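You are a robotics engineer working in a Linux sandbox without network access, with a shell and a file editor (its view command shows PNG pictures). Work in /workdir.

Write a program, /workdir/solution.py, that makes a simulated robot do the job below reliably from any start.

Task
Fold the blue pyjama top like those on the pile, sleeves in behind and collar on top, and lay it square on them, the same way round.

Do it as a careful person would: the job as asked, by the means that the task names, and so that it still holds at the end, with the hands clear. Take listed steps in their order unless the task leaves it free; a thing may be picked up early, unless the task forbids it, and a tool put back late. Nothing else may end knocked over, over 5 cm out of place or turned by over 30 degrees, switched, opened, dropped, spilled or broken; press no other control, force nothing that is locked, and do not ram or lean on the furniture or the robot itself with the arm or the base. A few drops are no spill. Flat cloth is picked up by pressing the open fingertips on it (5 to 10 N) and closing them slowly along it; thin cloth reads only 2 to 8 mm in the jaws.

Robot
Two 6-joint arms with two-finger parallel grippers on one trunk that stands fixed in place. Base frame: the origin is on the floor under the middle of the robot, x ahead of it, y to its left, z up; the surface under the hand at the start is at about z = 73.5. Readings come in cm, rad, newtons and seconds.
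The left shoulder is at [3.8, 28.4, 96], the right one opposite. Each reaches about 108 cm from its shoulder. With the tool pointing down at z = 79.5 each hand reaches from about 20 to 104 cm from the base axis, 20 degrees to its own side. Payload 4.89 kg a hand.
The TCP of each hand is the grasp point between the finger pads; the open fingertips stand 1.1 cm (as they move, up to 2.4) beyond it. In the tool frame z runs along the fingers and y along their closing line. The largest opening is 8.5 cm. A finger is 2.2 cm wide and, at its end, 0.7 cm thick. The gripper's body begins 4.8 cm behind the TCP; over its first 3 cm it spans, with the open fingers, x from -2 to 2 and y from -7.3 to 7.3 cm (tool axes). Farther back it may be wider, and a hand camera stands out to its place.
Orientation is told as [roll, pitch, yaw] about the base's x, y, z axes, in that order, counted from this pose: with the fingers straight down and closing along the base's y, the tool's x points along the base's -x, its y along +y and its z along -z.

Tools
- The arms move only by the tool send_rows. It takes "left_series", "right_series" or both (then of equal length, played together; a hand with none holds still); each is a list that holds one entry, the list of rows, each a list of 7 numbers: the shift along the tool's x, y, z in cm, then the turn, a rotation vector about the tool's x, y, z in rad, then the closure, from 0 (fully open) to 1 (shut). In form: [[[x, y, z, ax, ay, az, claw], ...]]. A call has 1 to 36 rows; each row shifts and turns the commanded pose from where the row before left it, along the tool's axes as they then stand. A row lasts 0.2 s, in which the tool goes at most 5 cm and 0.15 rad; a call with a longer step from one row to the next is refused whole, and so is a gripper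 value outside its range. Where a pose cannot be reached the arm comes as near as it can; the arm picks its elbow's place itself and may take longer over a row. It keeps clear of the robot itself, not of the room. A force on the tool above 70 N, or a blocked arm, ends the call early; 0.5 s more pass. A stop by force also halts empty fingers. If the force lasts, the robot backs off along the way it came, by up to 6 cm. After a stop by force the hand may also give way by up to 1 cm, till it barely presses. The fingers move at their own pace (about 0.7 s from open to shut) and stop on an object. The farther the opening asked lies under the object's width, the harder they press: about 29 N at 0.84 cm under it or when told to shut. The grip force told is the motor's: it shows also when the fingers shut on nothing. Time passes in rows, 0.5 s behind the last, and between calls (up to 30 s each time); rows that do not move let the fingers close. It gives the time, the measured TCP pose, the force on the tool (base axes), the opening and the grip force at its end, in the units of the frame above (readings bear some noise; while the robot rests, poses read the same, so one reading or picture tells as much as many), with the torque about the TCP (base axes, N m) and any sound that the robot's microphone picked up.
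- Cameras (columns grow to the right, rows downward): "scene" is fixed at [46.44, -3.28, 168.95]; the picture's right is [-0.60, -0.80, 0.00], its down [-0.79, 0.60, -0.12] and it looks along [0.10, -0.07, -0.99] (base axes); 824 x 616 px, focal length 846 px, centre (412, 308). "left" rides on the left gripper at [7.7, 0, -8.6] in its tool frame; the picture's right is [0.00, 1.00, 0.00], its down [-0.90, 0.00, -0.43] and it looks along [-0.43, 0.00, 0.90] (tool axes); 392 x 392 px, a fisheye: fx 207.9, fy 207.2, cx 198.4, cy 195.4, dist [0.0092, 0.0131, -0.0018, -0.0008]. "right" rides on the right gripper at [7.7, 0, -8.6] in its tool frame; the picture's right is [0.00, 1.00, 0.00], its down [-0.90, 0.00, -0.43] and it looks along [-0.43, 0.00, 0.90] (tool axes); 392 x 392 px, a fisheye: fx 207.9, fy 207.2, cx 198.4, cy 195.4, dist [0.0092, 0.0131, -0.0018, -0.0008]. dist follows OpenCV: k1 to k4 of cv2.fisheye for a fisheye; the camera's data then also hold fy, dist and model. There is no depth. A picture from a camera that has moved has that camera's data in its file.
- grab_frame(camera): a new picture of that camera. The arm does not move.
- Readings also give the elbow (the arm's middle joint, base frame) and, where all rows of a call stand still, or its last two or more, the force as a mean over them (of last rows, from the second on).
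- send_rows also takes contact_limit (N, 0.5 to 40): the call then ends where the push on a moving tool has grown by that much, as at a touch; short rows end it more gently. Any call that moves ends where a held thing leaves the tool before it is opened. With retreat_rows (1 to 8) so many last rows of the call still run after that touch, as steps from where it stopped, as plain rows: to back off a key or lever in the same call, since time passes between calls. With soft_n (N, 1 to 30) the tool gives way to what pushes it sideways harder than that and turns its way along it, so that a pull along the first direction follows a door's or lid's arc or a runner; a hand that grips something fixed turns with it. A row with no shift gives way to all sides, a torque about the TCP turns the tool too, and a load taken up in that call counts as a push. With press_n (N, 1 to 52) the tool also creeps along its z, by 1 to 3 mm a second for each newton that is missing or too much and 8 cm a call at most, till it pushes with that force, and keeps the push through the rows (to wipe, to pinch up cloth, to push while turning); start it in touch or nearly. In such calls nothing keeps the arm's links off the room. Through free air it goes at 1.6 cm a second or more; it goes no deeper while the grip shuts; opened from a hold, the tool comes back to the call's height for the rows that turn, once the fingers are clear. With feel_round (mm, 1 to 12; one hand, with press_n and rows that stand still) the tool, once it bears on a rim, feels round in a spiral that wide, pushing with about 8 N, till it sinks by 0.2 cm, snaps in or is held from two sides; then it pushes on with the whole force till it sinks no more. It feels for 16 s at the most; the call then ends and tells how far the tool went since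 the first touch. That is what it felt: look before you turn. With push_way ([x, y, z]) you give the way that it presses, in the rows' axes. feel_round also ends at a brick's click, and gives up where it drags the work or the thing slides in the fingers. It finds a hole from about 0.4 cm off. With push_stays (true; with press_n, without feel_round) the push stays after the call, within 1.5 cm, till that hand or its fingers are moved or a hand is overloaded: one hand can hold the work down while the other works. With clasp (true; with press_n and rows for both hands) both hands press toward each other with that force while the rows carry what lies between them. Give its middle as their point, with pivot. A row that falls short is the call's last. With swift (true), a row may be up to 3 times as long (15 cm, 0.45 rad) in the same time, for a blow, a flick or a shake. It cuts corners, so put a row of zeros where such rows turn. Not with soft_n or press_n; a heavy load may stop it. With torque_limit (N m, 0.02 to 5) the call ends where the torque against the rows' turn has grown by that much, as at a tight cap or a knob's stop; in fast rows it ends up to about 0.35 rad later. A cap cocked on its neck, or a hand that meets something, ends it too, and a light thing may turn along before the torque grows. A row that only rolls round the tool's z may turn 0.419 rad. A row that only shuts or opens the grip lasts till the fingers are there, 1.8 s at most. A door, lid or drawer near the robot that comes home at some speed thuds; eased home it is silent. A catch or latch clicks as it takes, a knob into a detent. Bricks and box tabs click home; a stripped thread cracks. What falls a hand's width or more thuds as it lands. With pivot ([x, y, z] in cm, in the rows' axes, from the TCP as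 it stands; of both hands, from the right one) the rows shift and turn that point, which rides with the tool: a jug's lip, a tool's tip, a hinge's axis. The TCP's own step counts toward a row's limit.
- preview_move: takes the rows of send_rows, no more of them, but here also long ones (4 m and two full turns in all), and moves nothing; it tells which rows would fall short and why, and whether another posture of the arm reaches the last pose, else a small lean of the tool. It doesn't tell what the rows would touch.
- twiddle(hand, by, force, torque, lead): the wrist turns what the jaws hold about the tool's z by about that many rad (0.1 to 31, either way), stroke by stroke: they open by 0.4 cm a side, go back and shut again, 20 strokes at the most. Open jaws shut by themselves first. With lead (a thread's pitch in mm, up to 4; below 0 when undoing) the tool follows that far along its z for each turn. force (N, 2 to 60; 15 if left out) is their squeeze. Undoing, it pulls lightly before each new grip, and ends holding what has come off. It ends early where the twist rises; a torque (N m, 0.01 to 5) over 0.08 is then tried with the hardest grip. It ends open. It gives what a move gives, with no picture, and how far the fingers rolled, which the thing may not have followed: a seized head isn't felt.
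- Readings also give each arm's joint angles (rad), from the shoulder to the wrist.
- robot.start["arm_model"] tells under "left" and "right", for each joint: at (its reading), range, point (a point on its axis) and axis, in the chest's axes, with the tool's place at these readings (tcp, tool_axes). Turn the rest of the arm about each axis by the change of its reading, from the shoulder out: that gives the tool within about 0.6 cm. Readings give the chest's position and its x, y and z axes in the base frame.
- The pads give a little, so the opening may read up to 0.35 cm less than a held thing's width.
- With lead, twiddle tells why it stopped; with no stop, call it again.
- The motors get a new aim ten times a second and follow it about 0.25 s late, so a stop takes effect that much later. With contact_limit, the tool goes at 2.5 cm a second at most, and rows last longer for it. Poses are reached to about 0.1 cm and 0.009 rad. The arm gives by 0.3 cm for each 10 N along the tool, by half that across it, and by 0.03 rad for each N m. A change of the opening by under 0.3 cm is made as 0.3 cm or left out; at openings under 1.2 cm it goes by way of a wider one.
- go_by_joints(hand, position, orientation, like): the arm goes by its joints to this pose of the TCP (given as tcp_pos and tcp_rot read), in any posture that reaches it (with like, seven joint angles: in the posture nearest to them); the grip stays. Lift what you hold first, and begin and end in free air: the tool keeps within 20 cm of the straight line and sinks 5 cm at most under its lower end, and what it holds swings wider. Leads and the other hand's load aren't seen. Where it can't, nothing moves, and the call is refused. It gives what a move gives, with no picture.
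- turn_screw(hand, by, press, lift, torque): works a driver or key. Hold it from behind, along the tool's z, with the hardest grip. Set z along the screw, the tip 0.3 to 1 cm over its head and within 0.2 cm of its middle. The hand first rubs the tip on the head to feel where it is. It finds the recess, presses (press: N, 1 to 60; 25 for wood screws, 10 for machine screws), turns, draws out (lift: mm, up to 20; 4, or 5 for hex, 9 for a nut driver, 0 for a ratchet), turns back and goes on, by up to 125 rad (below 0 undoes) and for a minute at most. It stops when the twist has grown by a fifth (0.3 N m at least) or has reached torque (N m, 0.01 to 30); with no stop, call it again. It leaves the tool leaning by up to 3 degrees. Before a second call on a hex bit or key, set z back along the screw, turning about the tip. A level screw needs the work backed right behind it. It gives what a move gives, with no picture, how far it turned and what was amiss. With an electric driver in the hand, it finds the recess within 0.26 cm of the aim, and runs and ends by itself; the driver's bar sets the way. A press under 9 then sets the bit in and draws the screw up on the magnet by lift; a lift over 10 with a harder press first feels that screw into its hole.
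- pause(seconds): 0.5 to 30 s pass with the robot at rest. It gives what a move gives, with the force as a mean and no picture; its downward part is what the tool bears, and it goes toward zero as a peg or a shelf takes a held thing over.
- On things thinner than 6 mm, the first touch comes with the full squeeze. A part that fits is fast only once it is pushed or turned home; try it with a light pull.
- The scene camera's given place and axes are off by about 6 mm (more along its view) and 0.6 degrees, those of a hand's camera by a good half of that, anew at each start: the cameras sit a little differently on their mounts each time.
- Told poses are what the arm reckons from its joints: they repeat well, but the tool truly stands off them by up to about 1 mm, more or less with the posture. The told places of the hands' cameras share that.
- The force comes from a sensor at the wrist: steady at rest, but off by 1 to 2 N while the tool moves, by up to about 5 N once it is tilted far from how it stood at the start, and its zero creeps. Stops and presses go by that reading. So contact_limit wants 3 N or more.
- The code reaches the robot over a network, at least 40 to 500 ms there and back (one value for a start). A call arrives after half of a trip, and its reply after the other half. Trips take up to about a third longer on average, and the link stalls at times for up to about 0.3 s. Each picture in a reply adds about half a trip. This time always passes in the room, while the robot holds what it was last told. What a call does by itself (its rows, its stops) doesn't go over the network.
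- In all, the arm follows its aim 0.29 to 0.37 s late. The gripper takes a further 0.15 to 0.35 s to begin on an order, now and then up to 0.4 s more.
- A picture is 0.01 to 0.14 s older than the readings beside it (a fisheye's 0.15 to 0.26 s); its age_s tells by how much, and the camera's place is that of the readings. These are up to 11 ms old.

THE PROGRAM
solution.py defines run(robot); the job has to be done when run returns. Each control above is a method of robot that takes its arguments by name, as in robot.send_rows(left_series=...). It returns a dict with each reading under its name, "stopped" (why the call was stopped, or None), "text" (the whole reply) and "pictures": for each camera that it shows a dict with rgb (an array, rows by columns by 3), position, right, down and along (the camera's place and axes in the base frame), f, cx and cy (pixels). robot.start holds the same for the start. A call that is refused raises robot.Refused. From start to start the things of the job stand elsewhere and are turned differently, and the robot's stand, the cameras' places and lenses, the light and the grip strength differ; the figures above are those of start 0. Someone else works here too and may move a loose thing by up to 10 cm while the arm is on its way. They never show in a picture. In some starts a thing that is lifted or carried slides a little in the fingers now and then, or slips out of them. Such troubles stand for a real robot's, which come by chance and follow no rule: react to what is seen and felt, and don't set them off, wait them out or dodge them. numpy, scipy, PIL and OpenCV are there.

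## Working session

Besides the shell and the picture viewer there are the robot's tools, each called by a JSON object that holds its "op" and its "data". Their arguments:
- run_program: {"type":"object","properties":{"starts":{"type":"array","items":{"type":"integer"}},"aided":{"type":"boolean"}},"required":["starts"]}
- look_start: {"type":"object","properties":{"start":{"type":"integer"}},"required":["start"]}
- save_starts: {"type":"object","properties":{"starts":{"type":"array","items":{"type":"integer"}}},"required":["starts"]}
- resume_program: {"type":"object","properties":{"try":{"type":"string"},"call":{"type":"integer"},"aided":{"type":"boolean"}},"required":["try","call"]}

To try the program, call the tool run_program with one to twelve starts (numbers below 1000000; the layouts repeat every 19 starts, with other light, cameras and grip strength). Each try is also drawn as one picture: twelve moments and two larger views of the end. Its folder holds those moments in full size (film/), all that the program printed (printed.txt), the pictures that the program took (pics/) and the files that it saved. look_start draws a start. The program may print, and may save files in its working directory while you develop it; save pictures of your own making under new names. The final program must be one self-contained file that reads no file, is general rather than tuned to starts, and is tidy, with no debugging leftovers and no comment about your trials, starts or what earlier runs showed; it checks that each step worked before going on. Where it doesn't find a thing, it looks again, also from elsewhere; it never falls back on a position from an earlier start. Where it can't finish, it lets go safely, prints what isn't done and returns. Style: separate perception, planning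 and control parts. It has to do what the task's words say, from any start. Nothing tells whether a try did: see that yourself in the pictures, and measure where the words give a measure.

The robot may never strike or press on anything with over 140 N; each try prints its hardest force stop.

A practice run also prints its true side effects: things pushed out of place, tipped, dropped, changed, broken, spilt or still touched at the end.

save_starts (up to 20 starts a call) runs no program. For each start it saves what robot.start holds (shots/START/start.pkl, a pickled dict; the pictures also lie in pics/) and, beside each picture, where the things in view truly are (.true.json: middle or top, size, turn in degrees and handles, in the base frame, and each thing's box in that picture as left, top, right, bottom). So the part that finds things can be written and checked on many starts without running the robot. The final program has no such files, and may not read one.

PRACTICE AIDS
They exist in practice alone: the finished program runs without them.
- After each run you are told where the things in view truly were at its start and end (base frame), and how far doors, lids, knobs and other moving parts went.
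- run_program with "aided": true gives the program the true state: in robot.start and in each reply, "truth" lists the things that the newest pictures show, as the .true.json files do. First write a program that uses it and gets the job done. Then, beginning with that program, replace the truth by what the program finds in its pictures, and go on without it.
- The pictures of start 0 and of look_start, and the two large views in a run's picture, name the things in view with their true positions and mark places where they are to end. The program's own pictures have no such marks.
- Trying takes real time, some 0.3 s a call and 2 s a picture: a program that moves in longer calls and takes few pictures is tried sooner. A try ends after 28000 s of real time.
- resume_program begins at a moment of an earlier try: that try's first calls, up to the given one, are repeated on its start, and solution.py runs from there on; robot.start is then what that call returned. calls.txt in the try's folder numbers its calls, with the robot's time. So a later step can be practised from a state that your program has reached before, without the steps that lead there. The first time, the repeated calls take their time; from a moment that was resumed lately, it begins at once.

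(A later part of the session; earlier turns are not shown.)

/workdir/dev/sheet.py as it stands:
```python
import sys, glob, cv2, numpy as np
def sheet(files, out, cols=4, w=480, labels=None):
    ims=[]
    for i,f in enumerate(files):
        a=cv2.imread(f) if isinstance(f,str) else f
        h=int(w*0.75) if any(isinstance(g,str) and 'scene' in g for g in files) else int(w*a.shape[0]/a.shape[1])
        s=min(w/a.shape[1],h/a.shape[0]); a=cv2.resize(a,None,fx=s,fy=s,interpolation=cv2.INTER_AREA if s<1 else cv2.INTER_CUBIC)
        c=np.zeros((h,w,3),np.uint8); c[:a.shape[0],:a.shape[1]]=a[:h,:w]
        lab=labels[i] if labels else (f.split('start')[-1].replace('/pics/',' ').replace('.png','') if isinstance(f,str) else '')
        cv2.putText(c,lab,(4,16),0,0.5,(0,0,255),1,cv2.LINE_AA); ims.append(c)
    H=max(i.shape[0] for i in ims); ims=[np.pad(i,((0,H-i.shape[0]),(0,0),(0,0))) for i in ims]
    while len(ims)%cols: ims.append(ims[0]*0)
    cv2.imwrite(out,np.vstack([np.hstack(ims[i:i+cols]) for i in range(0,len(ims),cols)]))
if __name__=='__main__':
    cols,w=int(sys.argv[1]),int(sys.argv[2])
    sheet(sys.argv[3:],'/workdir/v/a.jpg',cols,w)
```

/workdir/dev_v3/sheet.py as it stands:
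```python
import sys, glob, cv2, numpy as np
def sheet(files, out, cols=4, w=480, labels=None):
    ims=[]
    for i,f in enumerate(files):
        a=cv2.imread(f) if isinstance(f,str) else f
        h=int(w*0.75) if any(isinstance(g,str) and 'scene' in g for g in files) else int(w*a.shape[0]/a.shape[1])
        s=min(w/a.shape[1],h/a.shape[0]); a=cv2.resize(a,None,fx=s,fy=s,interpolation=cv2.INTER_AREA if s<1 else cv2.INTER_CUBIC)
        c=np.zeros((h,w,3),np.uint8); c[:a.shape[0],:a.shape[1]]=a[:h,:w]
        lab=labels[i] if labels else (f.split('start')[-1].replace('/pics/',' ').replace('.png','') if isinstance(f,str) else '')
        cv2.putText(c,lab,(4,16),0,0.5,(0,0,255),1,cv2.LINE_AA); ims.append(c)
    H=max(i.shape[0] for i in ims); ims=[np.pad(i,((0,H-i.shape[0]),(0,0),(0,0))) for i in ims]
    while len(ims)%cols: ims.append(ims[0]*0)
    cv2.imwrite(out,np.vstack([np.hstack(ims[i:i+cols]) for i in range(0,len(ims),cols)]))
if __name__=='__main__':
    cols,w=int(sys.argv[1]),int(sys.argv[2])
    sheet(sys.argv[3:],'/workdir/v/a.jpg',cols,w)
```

```bash
cd /workdir; ls runs | tail -14; cat dev/u3.py dev/rows.py dev/u7.py; for s in 31 33 37; do echo == $s; grep -n -A14 "^STRIP" runs/020_start$s/log.txt | cut -c1-260 | head -24; done
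```

```text
019_start7
019_start8
020_start22
020_start27
020_start28
020_start29
020_start30
020_start31
020_start33
020_start34
020_start35
020_start36
020_start37
020_start38
# u3.py RUN "starts" : strip / packet / first placement
import cv2,numpy as np,sys,re
from sheet import sheet
run=sys.argv[1]; ims,labs=[],[]
for s in sys.argv[2].split():
    v=0; got={}
    for l in open(f'/workdir/runs/{run}_start{s}/log.txt'):
        if l.startswith('VIEW'): v=int(l.split()[1])
        for k in ('STRIP','PACKET'):
            if l.startswith(k): got[k]=v
        if l.startswith('STACK'): got.setdefault('STACK',v)
    for k,c in (('STRIP',85),('PACKET',160),('STACK',160)):
        a=cv2.imread(f'/workdir/runs/{run}_start{s}/o_{got[k]}.png')[c:-c,c:-c] if k in got else np.zeros((99,99,3),np.uint8)
        a=np.clip((a/np.percentile(a,90).clip(1))**0.85*250,0,255).astype(np.uint8)
        ims.append(a); labs.append(f'{s}/{got.get(k)}')
sheet(ims,'/workdir/v/a.jpg',int(sys.argv[3]) if len(sys.argv)>3 else 9,int(sys.argv[4]) if len(sys.argv)>4 else 215,labs)
# rows.py RUN "starts" "tags" W [crop]
import sys,cv2,numpy as np,os
from sheet import sheet
run,starts,tags,w=sys.argv[1],sys.argv[2].split(),sys.argv[3].split(),int(sys.argv[4])
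crop=int(sys.argv[5]) if len(sys.argv)>5 else 0
cols=int(sys.argv[6]) if len(sys.argv)>6 else len(tags)
ims,labs=[],[]
for s in starts:
    for t in tags:
        t,_,c=t.partition(':'); c=int(c) if c else crop
        f=f'/workdir/runs/{run}_start{s}/'+(t if t[0]=='k' else 'o_'+t)+'.png'
        a=cv2.imread(f) if os.path.exists(f) else np.zeros((640,640,3),np.uint8)
        if c: a=a[c:-c,c:-c]
        a=np.clip((a/255.0)**0.8*275,0,255).astype(np.uint8)
        ims.append(a); labs.append(f'{s}/{t}')
sheet(ims,'/workdir/v/'+(sys.argv[7] if len(sys.argv)>7 else 'a')+'.jpg',cols,w,labs)
# u7.py RUN "starts": angle of the print relative to the true pile, in packet view and on the pile
exec(open('a_geom.py').read()); exec(open('b_see.py').read()); import pickle,re,sys
np.set_printoptions(precision=1,suppress=True,linewidth=200)
num=lambda l:[float(x) for x in re.findall(r'-?\d+\.?\d*',l)]
def pang(sh,up):
    st=sh.mark_places()[1:6]; F=Frame(st.mean(0),up); q=F.of(st); q=q[np.argsort(q[:,1])]
    v=(q[4]-q[0])+(q[3]-q[1]); return np.degrees(heading(v))-90
run=sys.argv[1]; res={}
for s in sys.argv[2].split():
    v=0; got={}
    L=open(f'/workdir/runs/{run}_start{s}/log.txt').read().split('\n')
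    for l in L:
        if l.startswith('VIEW'): v=int(l.split()[1])
        if l.startswith('PACKET'): got['P']=v; pk=num(l)
        if l.startswith('STACK') and 'S' not in got: got['S']=v; st=num(l)
    pi=[num(l) for l in L if l.startswith('PILE')][-1]; up=direction(np.radians(pi[9]+90))
    cam=lambda k:Camera(pickle.load(open(f'/workdir/runs/{run}_start{s}/cam_{got[k]}.pkl','rb')))
    a=max(TopView(cam('P'),75).shapes(),key=lambda x:-distance(x.centre,pk[:2])); b=max(TopView(cam('S'),79.2).shapes(),key=lambda x:-distance(x.centre,pi[:2]))
    box=bounding_box(a.outline); ba=min([np.degrees(wrap(heading(x)-pk[2])) for x in box-np.roll(box,1,0)],key=abs)
    res[int(s)]=pang(b,up)
    print(s,'marks',len(a.marks),len(b.marks),'print vs packet frame %.1f box %.1f'%(pang(a,direction(pk[2])),ba),'| print vs pile %.1f logged turn %.1f'%(pang(b,up),st[7]))
pickle.dump(res,open('/tmp/turns.pkl','wb'))
== 31
122:STRIP [ 39.69 -14.54] 0.07 L 42.8 w 18.6
123-PLAN twists 1 cost 0.31
124-  mv t=224.7 w=1181 n=18  | l [79.36 -4.3  83.38 -1.5   0.   -0.  ] g3.2 F[-0.4, 0.4, -0.1] | r [ 79.77 -19.19  83.39   1.64   0.09   0.01] g3.2 F[-0.7, 0.7, 0.1] 
125-  mv t=226.2 w=1188 n=3  | l [79.47 -4.34 76.64 -1.5   0.08  0.01] g3.16 F[-2.6, 1.6, 5.9] | r [ 79.76 -19.29  76.34   1.65   0.09   0.01] g3.2 F[-0.6, 0.4, 0.5] 
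126-  mv t=227.5 w=1200 n=3 {'press_n': 7.0} | l [79.46 -4.35 76.63 -1.5   0.08  0.01] g3.2 F[-1.3, 0.5, 7.2] | r [ 79.8  -19.28  76.17   1.64   0.09   0.01] g3.2 F[-0.8, -0.7, 7.8] 
127-  mv t=229.2 w=1219 n=2 {'press_n': 7.0} | l [77.85 -4.42 76.44 -1.5   0.08  0.01] g0.52 F[-0.3, 0.3, 1.5] | r [ 78.21 -19.39  76.27   1.64   0.09  -0.  ] g0.56 F[-0.9, -0.3, 7.9] 
128-  mv t=230.7 w=1242 n=19  | l [81.44 -4.2  85.87 -1.5  -0.19 -0.  ] g0.4 F[-0.1, 0.6, -0.3] | r [ 81.78 -19.08  85.57   1.64  -0.     0.01] g0.0 F[-0.8, 0.5, 0.0] SHORT ['stopped in row 5 (right hand): the held thing left the tool; the commanded pose is no
129-  mv t=232.3 w=1267 n=5  | l [77.87 -4.46 76.92 -1.5   0.09  0.01] g0.4 F[-2.6, -0.9, 12.2] | r [ 78.23 -19.37  76.4    1.64   0.09   0.01] g0.0 F[-0.4, 0.7, -0.9] 
130-  mv t=234.0 w=1294 n=2  | l [77.37 -4.47 76.8  -1.5   0.08  0.  ] g1.88 F[0.9, -0.1, 9.7] | r [ 77.63 -19.43  76.36   1.64   0.09   0.01] g1.8 F[-0.2, 0.5, -0.3] 
131-  mv t=235.1 w=1307 n=2  | l [76.5  -4.49 79.77 -1.5   0.09  0.  ] g1.8 F[-0.4, 0.1, -1.0] | r [ 77.   -19.46  79.85   1.64   0.09   0.01] g1.8 F[-0.6, 0.7, -0.6] 
132-  mv t=239.6 w=1328 n=19  | l [ 38.13  40.1  113.49  -0.     0.     0.  ] g8.52 F[-0.1, -0.5, -0.5] | r [ 55.26 -13.77 103.54  -0.     0.    -0.01] g8.52 F[-0.4, 0.4, -0.3] 
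133-  mv t=241.9 w=1332 n=7  | l [ 38.02  40.03 113.51   0.01   0.     0.  ] g8.52 F[-0.3, -0.2, -0.2] | r [ 68.58 -10.37 105.53   0.01  -0.    -0.  ] g8.52 F[-0.7, 0.2, -0.3] 
134-VIEW 11 area 694 [ 65.12 -10.32] [([[46.2, -16.9, 75.3], [46.0, -7.9, 74.9], [74.7, -6.8, 77.1], [75.9, -8.6, 74.2]], [84.5, -6.1, 73.7], 79.3)]
135-  mv t=244.0 w=1335 n=6  | l [ 38.02  40.02 113.51  -0.    -0.01  -0.  ] g8.52 F[-0.4, -0.1, -0.6] | r [ 69.97 -10.29 113.5   -0.    -0.     0.  ] g8.52 F[-0.5, 0.7, -0.5] 
136-VIEW 12 area 727 [ 65.23 -10.4 ] [([[46.2, -16.9, 75.3], [46.0, -7.9, 74.9], [74.7, -6.8, 77.1], [75.9, -8.6, 74.2]], [84.5, -6.1, 73.7], 79.3)]
137:STRIP [ 45.99 -12.26] 0.10 L 41.6 w 18.7
138-PLAN twists 1 cost 0.24
139-  mv t=249.5 w=1343 n=17  | l [77.02 -1.36 83.23 -1.47  0.1   0.01] g3.2 F[-0.4, -0.2, -0.3] | r [ 85.25 -15.79  83.33   1.68   0.09   0.01] g3.2 F[-0.3, 1.1, 0.0] 
140-  mv t=250.9 w=1355 n=3  | l [77.16 -1.45 76.55 -1.47  0.08  0.01] g3.24 F[0.6, 0.3, 3.6] | r [ 85.41 -15.73  76.43   1.68   0.09   0.01] g3.2 F[-0.2, 0.9, -0.3] 
141-  mv t=252.2 w=1372 n=3 {'press_n': 7.0} | l [77.11 -1.45 76.5  -1.47  0.08  0.01] g3.24 F[0.7, 0.3, 5.2] | r [ 85.43 -15.74  76.13   1.68   0.08   0.01] g3.24 F[-0.2, 1.2, 8.9] 
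142-  mv t=253.9 w=1403 n=2 {'press_n': 7.0} | l [75.55 -1.63 76.46 -1.47  0.08  0.01] g0.48 F[0.7, 0.6, 5.7] | r [ 83.83 -15.94  76.24   1.68   0.09   0.  ] g0.64 F[-1.4, -0.1, 7.5] 
143-  mv t=258.2 w=1474 n=18  | l [47.24 -3.98 77.54 -1.47 -0.69 -0.07] g0.36 F[0.8, 0.7, 1.9] | r [ 42.65 -20.37  77.36   1.67  -0.5    0.  ] g0.28 F[-0.8, 0.1, 0.4] 
144-  mv t=259.8 w=1500 n=2  | l [46.72 -4.05 77.51 -1.47 -0.69 -0.07] g1.76 F[0.5, 0.6, 1.2] | r [ 42.08 -20.43  77.37   1.67  -0.5    0.  ] g1.8 F[-1.0, -0.4, -0.3] 
145-  mv t=261.1 w=1517 n=3  | l [43.44 -4.4  80.17 -1.47 -0.69 -0.07] g1.76 F[1.1, 0.2, 0.0] | r [ 39.33 -20.46  80.41   1.67  -0.5    0.  ] g1.8 F[-0.6, 0.2, -0.7] 
== 33
123:STRIP [ 22.54 -19.12] 0.05 L 43.4 w 18.6
124-PLAN twists 1 cost 1.07
125-  mv t=242.9 w=1315 n=17  | l [63.01 -9.67 83.47 -1.52  0.09  0.01] g3.25 F[0.0, -0.2, 0.5] | r [ 63.04 -24.63  83.41   1.62   0.09   0.01] g3.17 F[0.8, -0.2, 0.8] 
126-  mv t=244.5 w=1324 n=3  | l [62.9  -9.54 76.38 -1.52  0.09  0.01] g3.25 F[0.7, 0.0, 0.3] | r [ 63.02 -24.72  76.47   1.62   0.09   0.  ] g3.17 F[0.0, 0.3, 1.1] 
127-  mv t=245.9 w=1345 n=3 {'press_n': 7.0} | l [62.89 -9.53 76.   -1.52  0.09  0.01] g3.25 F[1.0, 1.3, 8.8] | r [ 62.95 -24.66  76.15   1.62   0.09   0.  ] g3.17 F[0.5, -0.2, 3.2] 
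128-  mv t=247.3 w=1363 n=3 {'press_n': 7.0} | l [62.88 -9.53 76.01 -1.52  0.09  0.01] g3.25 F[1.5, 1.0, 6.5] | r [ 62.96 -24.66  76.13   1.62   0.09  -0.  ] g3.17 F[-0.1, -0.6, 6.1] 
129-  mv t=249.5 w=1402 n=2 {'press_n': 7.0} | l [61.28 -9.62 76.12 -1.52  0.09  0.01] g0.47 F[0.8, -0.6, 8.2] | r [ 61.43 -24.75  76.27   1.62   0.09  -0.  ] g0.47 F[-0.1, -0.9, 8.6] 
130-  mv t=251.3 w=1430 n=20  | l [66.18 -9.45 85.5  -1.52  0.   -0.  ] g0.44 F[0.3, 0.3, 0.2] | r [ 66.14 -24.5   85.62   1.62   0.01  -0.  ] g0.0 F[0.3, -0.5, 0.8] SHORT ['stopped in row 5 (right hand): the held thing left the tool; the commanded pose is now
131-  mv t=253.1 w=1457 n=5  | l [61.37 -9.65 76.82 -1.52  0.09  0.01] g0.44 F[-0.1, 0.9, 11.0] | r [ 61.34 -24.74  76.37   1.62   0.09   0.  ] g0.0 F[-0.1, -0.6, 0.8] 
132-  mv t=254.2 w=1476 n=2  | l [60.83 -9.7  76.74 -1.52  0.09  0.01] g1.92 F[1.7, 0.3, 8.5] | r [ 60.75 -24.75  76.38   1.62   0.09   0.  ] g1.79 F[0.2, -0.1, 1.1] 
133-  mv t=256.1 w=1499 n=2  | l [60.03 -9.74 79.87 -1.52  0.09  0.  ] g1.79 F[0.4, 0.3, 0.1] | r [ 60.03 -24.65  79.82   1.62   0.09   0.01] g1.79 F[0.0, 0.1, -0.1] 
134-  mv t=260.5 w=1524 n=18  | l [ 38.21  40.13 113.41  -0.     0.     0.  ] g8.53 F[0.5, 0.1, 0.4] | r [ 38.16 -18.61 103.5    0.     0.    -0.  ] g8.53 F[0.4, -0.3, 0.3] 
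135-  mv t=262.9 w=1527 n=7  | l [ 37.98  40.07 113.55  -0.    -0.    -0.  ] g8.53 F[0.3, 0.7, 0.2] | r [ 51.03 -16.07 105.53   0.     0.    -0.  ] g8.53 F[-0.2, -0.8, 0.8] 
136-VIEW 11 area 666 [ 47.3  -16.13] [([[29.6, -22.5, 75.2], [29.5, -11.7, 75.9], [60.8, -19.0, 76.2], [59.2, -12.4, 74.2]], [65.2, -12.5, 75.1], 80.3)]
137-  mv t=265.2 w=1531 n=6  | l [ 37.99  39.97 113.42   0.    -0.     0.  ] g8.53 F[0.6, 0.1, 0.7] | r [ 52.12 -16.07 113.5    0.     0.    -0.  ] g8.53 F[-0.3, -0.5, 0.0] 
--
139:STRIP [ 28.8  -17.21] 0.07 L 41.0 w 18.9
140-PLAN twists 1 cost 0.79
141-  mv t=270.7 w=1538 n=17  | l [58.65 -7.5  83.3  -1.51  0.09  0.  ] g3.2 F[0.6, 0.2, 0.8] | r [ 64.75 -22.57  83.44   1.63   0.09   0.01] g3.2 F[0.4, 0.1, 0.5] 
142-  mv t=273.3 w=1557 n=3  | l [58.77 -7.55 76.44 -1.5   0.09  0.01] g3.2 F[0.9, 0.1, 1.3] | r [ 64.8  -22.42  76.39   1.63   0.09   0.01] g3.2 F[0.3, -1.1, 5.0] 
143-  mv t=274.7 w=1571 n=3 {'press_n': 7.0} | l [58.71 -7.55 76.17 -1.5   0.09  0.01] g3.2 F[0.9, 0.3, 3.3] | r [ 64.78 -22.43  76.35   1.64   0.08   0.01] g3.2 F[-0.1, -1.5, 7.3] 
144-  mv t=276.0 w=1590 n=3 {'press_n': 7.0} | l [58.72 -7.55 76.12 -1.5   0.08  0.01] g3.2 F[1.0, 1.3, 6.3] | r [ 64.86 -22.42  76.36   1.64   0.09   0.01] g3.2 F[-0.3, -1.1, 7.4] 
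145-  mv t=277.9 w=1613 n=2 {'press_n': 7.0} | l [57.09 -7.65 76.16 -1.5   0.09  0.01] g0.52 F[0.1, 0.6, 7.4] | r [ 63.2  -22.51  76.34   1.64   0.08   0.  ] g0.39 F[0.6, 0.5, 5.6] 
146-  mv t=282.3 w=1665 n=18  | l [35.61 -8.59 77.4  -1.5  -0.75 -0.  ] g0.39 F[0.3, 0.5, 1.8] | r [ 32.91 -24.61  77.85   1.64  -0.17   0.18] g0.21 F[-0.1, -0.1, 0.3] 
== 37
95:STRIP [ 38.17 -22.83] -0.01 L 41.6 w 18.6
96-PLAN twists 1 cost inf
97-PLAN twists 5 cost 2.80
98-  mv t=223.8 w=1156 n=19  | l [ 75.27 -13.9   83.45  -0.69  -0.31   0.33] g3.24 F[-0.9, 0.8, -0.5] | r [ 76.67 -30.79  83.43   1.56   0.09   0.  ] g3.16 F[-0.2, -0.1, -0.2] 
99-  mv t=225.9 w=1163 n=3  | l [ 75.65 -13.7   76.55  -0.68  -0.31   0.33] g3.24 F[-0.8, 0.4, 0.2] | r [ 76.56 -30.72  76.41   1.56   0.09   0.  ] g3.2 F[0.2, 0.0, 0.0] 
100-  mv t=227.5 w=1177 n=3 {'press_n': 7.0} | l [ 75.84 -13.95  76.2   -0.68  -0.31   0.33] g3.24 F[-0.9, 1.7, 4.7] | r [ 76.54 -30.73  76.04   1.56   0.09   0.  ] g3.2 F[0.4, -1.3, 9.7] 
101-  mv t=229.1 w=1190 n=3 {'press_n': 7.0} | l [ 75.85 -13.94  76.19  -0.68  -0.31   0.33] g3.24 F[-1.5, 1.7, 5.9] | r [ 76.51 -30.72  76.06   1.56   0.09   0.  ] g3.2 F[0.8, -0.9, 5.9] 
102-  mv t=231.2 w=1211 n=2 {'press_n': 7.0} | l [ 74.91 -15.25  76.32  -0.68  -0.31   0.33] g0.23 F[-0.3, 0.9, 7.6] | r [ 74.94 -30.66  76.21   1.56   0.09   0.  ] g0.47 F[0.7, -0.7, 7.1] 
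103-  mv t=232.7 w=1230 n=20  | l [ 75.53 -15.66  85.22  -0.69  -0.44   0.24] g0.23 F[-0.2, 0.4, -1.6] | r [ 74.99 -30.76  85.24   1.56   0.01  -0.  ] g0.0 F[0.2, -0.2, -0.9] SHORT ['stopped in row 4 (right hand): the held thing left the tool; the commanded po
104-  mv t=234.2 w=1250 n=3  | l [ 74.63 -14.97  76.69  -0.68  -0.32   0.33] g0.23 F[0.7, 1.4, 5.5] | r [ 75.02 -30.68  76.46   1.56   0.09  -0.  ] g0.0 F[0.2, -0.8, -0.1] 
105-  mv t=236.2 w=1276 n=2  | l [ 74.02 -14.99  76.68  -0.68  -0.32   0.33] g1.83 F[0.8, 1.0, 4.1] | r [ 74.39 -30.68  76.4    1.56   0.09  -0.  ] g1.79 F[-0.1, -0.5, 0.2] 
106-  mv t=237.6 w=1291 n=2  | l [ 71.91 -13.81  79.57  -0.68  -0.32   0.33] g1.83 F[0.1, 0.0, -0.8] | r [ 73.73 -30.67  79.88   1.56   0.09  -0.  ] g1.79 F[0.0, -0.6, -0.7] 
107-  mv t=242.6 w=1299 n=20  | l [ 38.17  39.96 113.57  -0.     0.     0.  ] g8.5 F[-0.1, 0.3, -0.8] | r [ 53.85 -22.95 103.64  -0.     0.    -0.  ] g8.5 F[0.3, 0.2, -0.4] 
108-VIEW 8 area 727 [ 58.72 -21.97] [([[40.2, -28.0, 75.5], [40.4, -16.8, 75.1], [71.7, -24.2, 76.3], [69.6, -18.8, 74.2]], [80.5, -20.3, 73.7], 76.7)]
109-  mv t=245.5 w=1303 n=7  | l [ 38.    40.1  113.57  -0.    -0.01  -0.  ] g8.5 F[0.1, 0.2, -0.7] | r [ 63.48 -21.97 113.44  -0.     0.    -0.  ] g8.5 F[0.1, -0.5, -0.8] 
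--
111:STRIP [ 38.69 -22.35] 0.02 L 42.8 w 18.8
112-PLAN twists 1 cost inf
113-PLAN twists 5 cost 2.48
114-  mv t=255.6 w=1319 n=19  | l [ 75.14 -15.54  83.17   0.7   -0.43  -0.25] g3.2 F[2.0, 0.4, -1.1] | r [ 78.45 -29.78  83.47   1.6    0.1   -0.29] g3.16 F[-1.5, 0.2, 1.2] 
115-  mv t=257.7 w=1330 n=3  | l [ 75.07 -15.67  76.5    0.69  -0.2   -0.24] g3.2 F[1.1, 0.8, 0.9] | r [ 78.42 -29.74  76.88   1.6    0.09  -0.3 ] g3.12 F[-4.4, 0.8, 10.6] 
116-  mv t=259.3 w=1349 n=3 {'press_n': 7.0} | l [ 75.19 -15.67  76.39   0.69  -0.19  -0.23] g3.2 F[0.2, -0.5, 6.3] | r [ 78.43 -29.74  76.89   1.6    0.09  -0.3 ] g3.12 F[-3.9, 0.1, 6.9] 
117-  mv t=261.2 w=1381 n=2 {'press_n': 7.0} | l [ 74.23 -14.46  76.42   0.69  -0.2   -0.24] g0.39 F[2.1, -1.4, 6.3] | r [ 76.84 -29.81  76.66   1.6    0.1   -0.3 ] g0.2 F[-1.1, 1.7, 1.1] 
118-  mv t=266.1 w=1495 n=19  | l [ 43.74 -14.17  77.51   0.7   -0.7   -0.02] g0.35 F[2.9, -0.6, -0.8] | r [ 43.46 -30.08  77.71   1.59  -0.25   0.  ] g0.2 F[1.2, 1.8, 0.8] 
```

```bash
cd /workdir; grep -c "left the tool" runs/01[4-9]_*/log.txt runs/020_*/log.txt | grep -v ":0"; grep -B1 "left the tool" runs/019_*/log.txt runs/020_*/log.txt | cut -c1-330; echo; for d in runs/019_* runs/020_*; do echo $d $(grep -A9 "^STRIP" $d/log.txt | grep -E "n=2 \{'press" | head -1 | grep -oE "g[0-9.]+" | tr '\n' ' ') / $(grep -A9 "^STRIP" $d/log.txt | grep -E "n=(1[5-9]|2[0-9]) " | sed -n 2p | grep -oE "g[0-9.]+" | tr '\n' ' '); done
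```

```text
runs/014_start1/log.txt:1
runs/014_start13/log.txt:1
runs/014_start2/log.txt:1
runs/020_start31/log.txt:1
runs/020_start33/log.txt:1
runs/020_start36/log.txt:1
runs/020_start37/log.txt:1
runs/020_start31/log.txt-  mv t=229.2 w=1219 n=2 {'press_n': 7.0} | l [77.85 -4.42 76.44 -1.5   0.08  0.01] g0.52 F[-0.3, 0.3, 1.5] | r [ 78.21 -19.39  76.27   1.64   0.09  -0.  ] g0.56 F[-0.9, -0.3, 7.9] 
runs/020_start31/log.txt:  mv t=230.7 w=1242 n=19  | l [81.44 -4.2  85.87 -1.5  -0.19 -0.  ] g0.4 F[-0.1, 0.6, -0.3] | r [ 81.78 -19.08  85.57   1.64  -0.     0.01] g0.0 F[-0.8, 0.5, 0.0] SHORT ['stopped in row 5 (right hand): the held thing left the tool; the commanded pose is now the measured one']
--
runs/020_start33/log.txt-  mv t=249.5 w=1402 n=2 {'press_n': 7.0} | l [61.28 -9.62 76.12 -1.52  0.09  0.01] g0.47 F[0.8, -0.6, 8.2] | r [ 61.43 -24.75  76.27   1.62   0.09  -0.  ] g0.47 F[-0.1, -0.9, 8.6] 
runs/020_start33/log.txt:  mv t=251.3 w=1430 n=20  | l [66.18 -9.45 85.5  -1.52  0.   -0.  ] g0.44 F[0.3, 0.3, 0.2] | r [ 66.14 -24.5   85.62   1.62   0.01  -0.  ] g0.0 F[0.3, -0.5, 0.8] SHORT ['stopped in row 5 (right hand): the held thing left the tool; the commanded pose is now the measured one']
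--
runs/020_start36/log.txt-  mv t=241.4 w=1353 n=2 {'press_n': 7.0} | l [78.88 -4.43 76.45 -1.48  0.09  0.01] g0.0 F[-0.5, 0.3, 0.8] | r [ 80.37 -19.31  76.17   1.67   0.08   0.01] g0.4 F[-0.9, 0.4, 8.8] 
runs/020_start36/log.txt:  mv t=242.9 w=1377 n=1  | l [78.91 -4.44 78.45 -1.48  0.09  0.01] g0.0 F[-0.8, -0.3, -0.6] SHORT ['stopped in row 1 (left hand): the held thing left the tool; the commanded pose is now the measured one']
--
runs/020_start37/log.txt-  mv t=231.2 w=1211 n=2 {'press_n': 7.0} | l [ 74.91 -15.25  76.32  -0.68  -0.31   0.33] g0.23 F[-0.3, 0.9, 7.6] | r [ 74.94 -30.66  76.21   1.56   0.09   0.  ] g0.47 F[0.7, -0.7, 7.1] 
runs/020_start37/log.txt:  mv t=232.7 w=1230 n=20  | l [ 75.53 -15.66  85.22  -0.69  -0.44   0.24] g0.23 F[-0.2, 0.4, -1.6] | r [ 74.99 -30.76  85.24   1.56   0.01  -0.  ] g0.0 F[0.2, -0.2, -0.9] SHORT ['stopped in row 4 (right hand): the held thing left the tool; the commanded pose is now the measured one']

runs/019_start0 g0.32 g0.51 / g0.32 g0.27
runs/019_start1 g0.48 g0.48 / g0.43 g0.29
runs/019_start10 g0.43 g0.33 / g0.43 g0.2
runs/019_start13 g0.44 g0.77 / g0.35 g0.4
runs/019_start15 g0.4 g0.43 / g0.36 g0.36
runs/019_start18 g0.56 g0.36 / g0.36 g0.28
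runs/019_start2 g0.59 g0.26 / g0.4 g0.2
runs/019_start4 g0.24 g0.64 / g0.24 g0.24
runs/019_start5 g0.35 g0.29 / g0.35 g0.23
runs/019_start6 g0.6 g0.44 / g0.39 g0.28
runs/019_start7 g0.51 g0.35 / g0.27 g0.32
runs/019_start8 g0.32 g0.44 / g0.29 g0.44
runs/020_start22 g0.45 g0.36 / g0.39 g0.33
runs/020_start27 g0.36 g0.44 / g0.32 g0.32
runs/020_start28 g3.59 g0.04 /
runs/020_start29 g0.72 g0.36 / g0.64 g0.16
runs/020_start30 g0.41 g0.41 / g0.37 g0.22
runs/020_start31 g0.52 g0.56 / g0.4 g0.0
runs/020_start33 g0.47 g0.47 / g0.44 g0.0
runs/020_start34 g0.31 g0.24 / g0.31 g0.19
runs/020_start35 g0.45 g0.56 / g0.45 g0.28
runs/020_start36 g0.0 g0.4 /
runs/020_start37 g0.23 g0.47 / g0.23 g0.0
runs/020_start38 g0.0 g0.6 /
```

```bash
cd /workdir/dev; python3 u3.py 020 "22 28 30 31 33 35 36 37 34 38 29 27" 9 215
```

```text
(no output)
```

View /workdir/v/a.jpg

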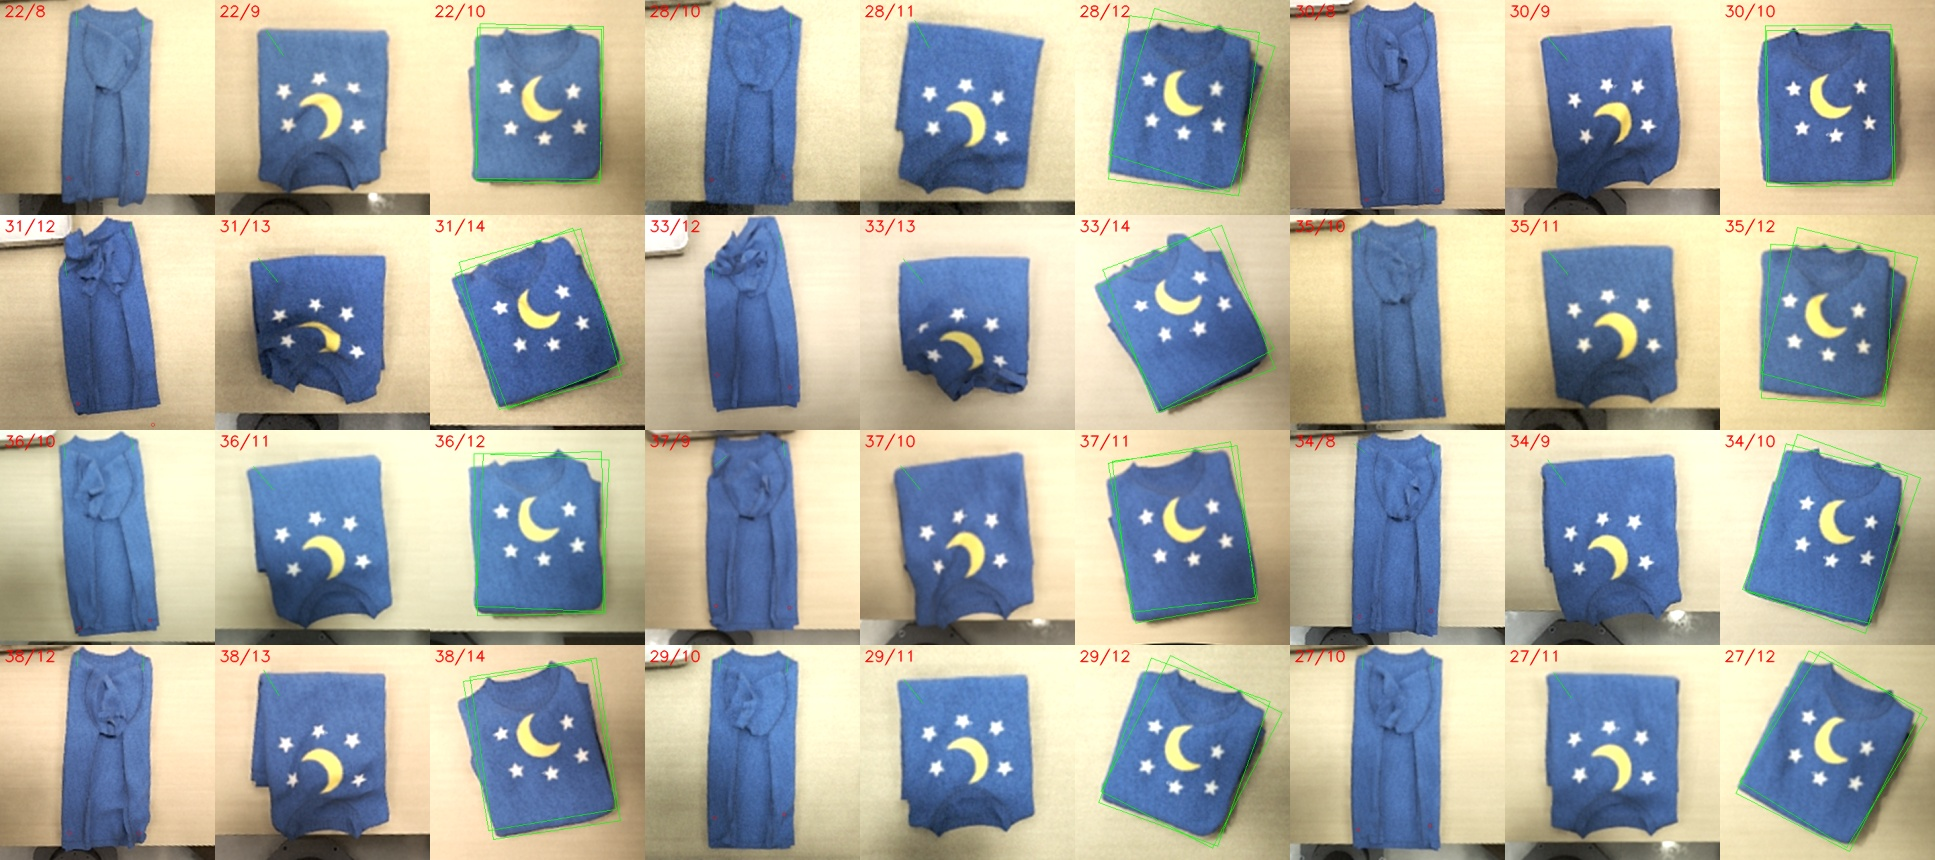

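```bash
cd /workdir/dev; cat > v1.py <<'E'
import cv2,numpy as np,sys
from sheet import sheet
ims,labs=[],[]
for run,s in [('020',x) for x in (31,33,37,29,30,35,22,27,34)]+[('019',x) for x in (7,8,15)]:
    v=0
    for l in open(f'/workdir/runs/{run}_start{s}/log.txt'):
        if l.startswith('VIEW'): v=int(l.split()[1])
        if l.startswith('STRIP'): break
    a=cv2.imread(f'/workdir/runs/{run}_start{s}/o_{v}.png')[75:295,195:445]
    a=np.clip((a/np.percentile(a,60).clip(1))**0.85*200,0,255).astype(np.uint8)
    ims.append(cv2.resize(a,None,fx=2,fy=2,interpolation=cv2.INTER_CUBIC)); labs.append(f'{s}/{v}')
sheet(ims,'/workdir/v/a.jpg',4,480,labs)
E
python3 v1.py
```

```text
(no output)
```

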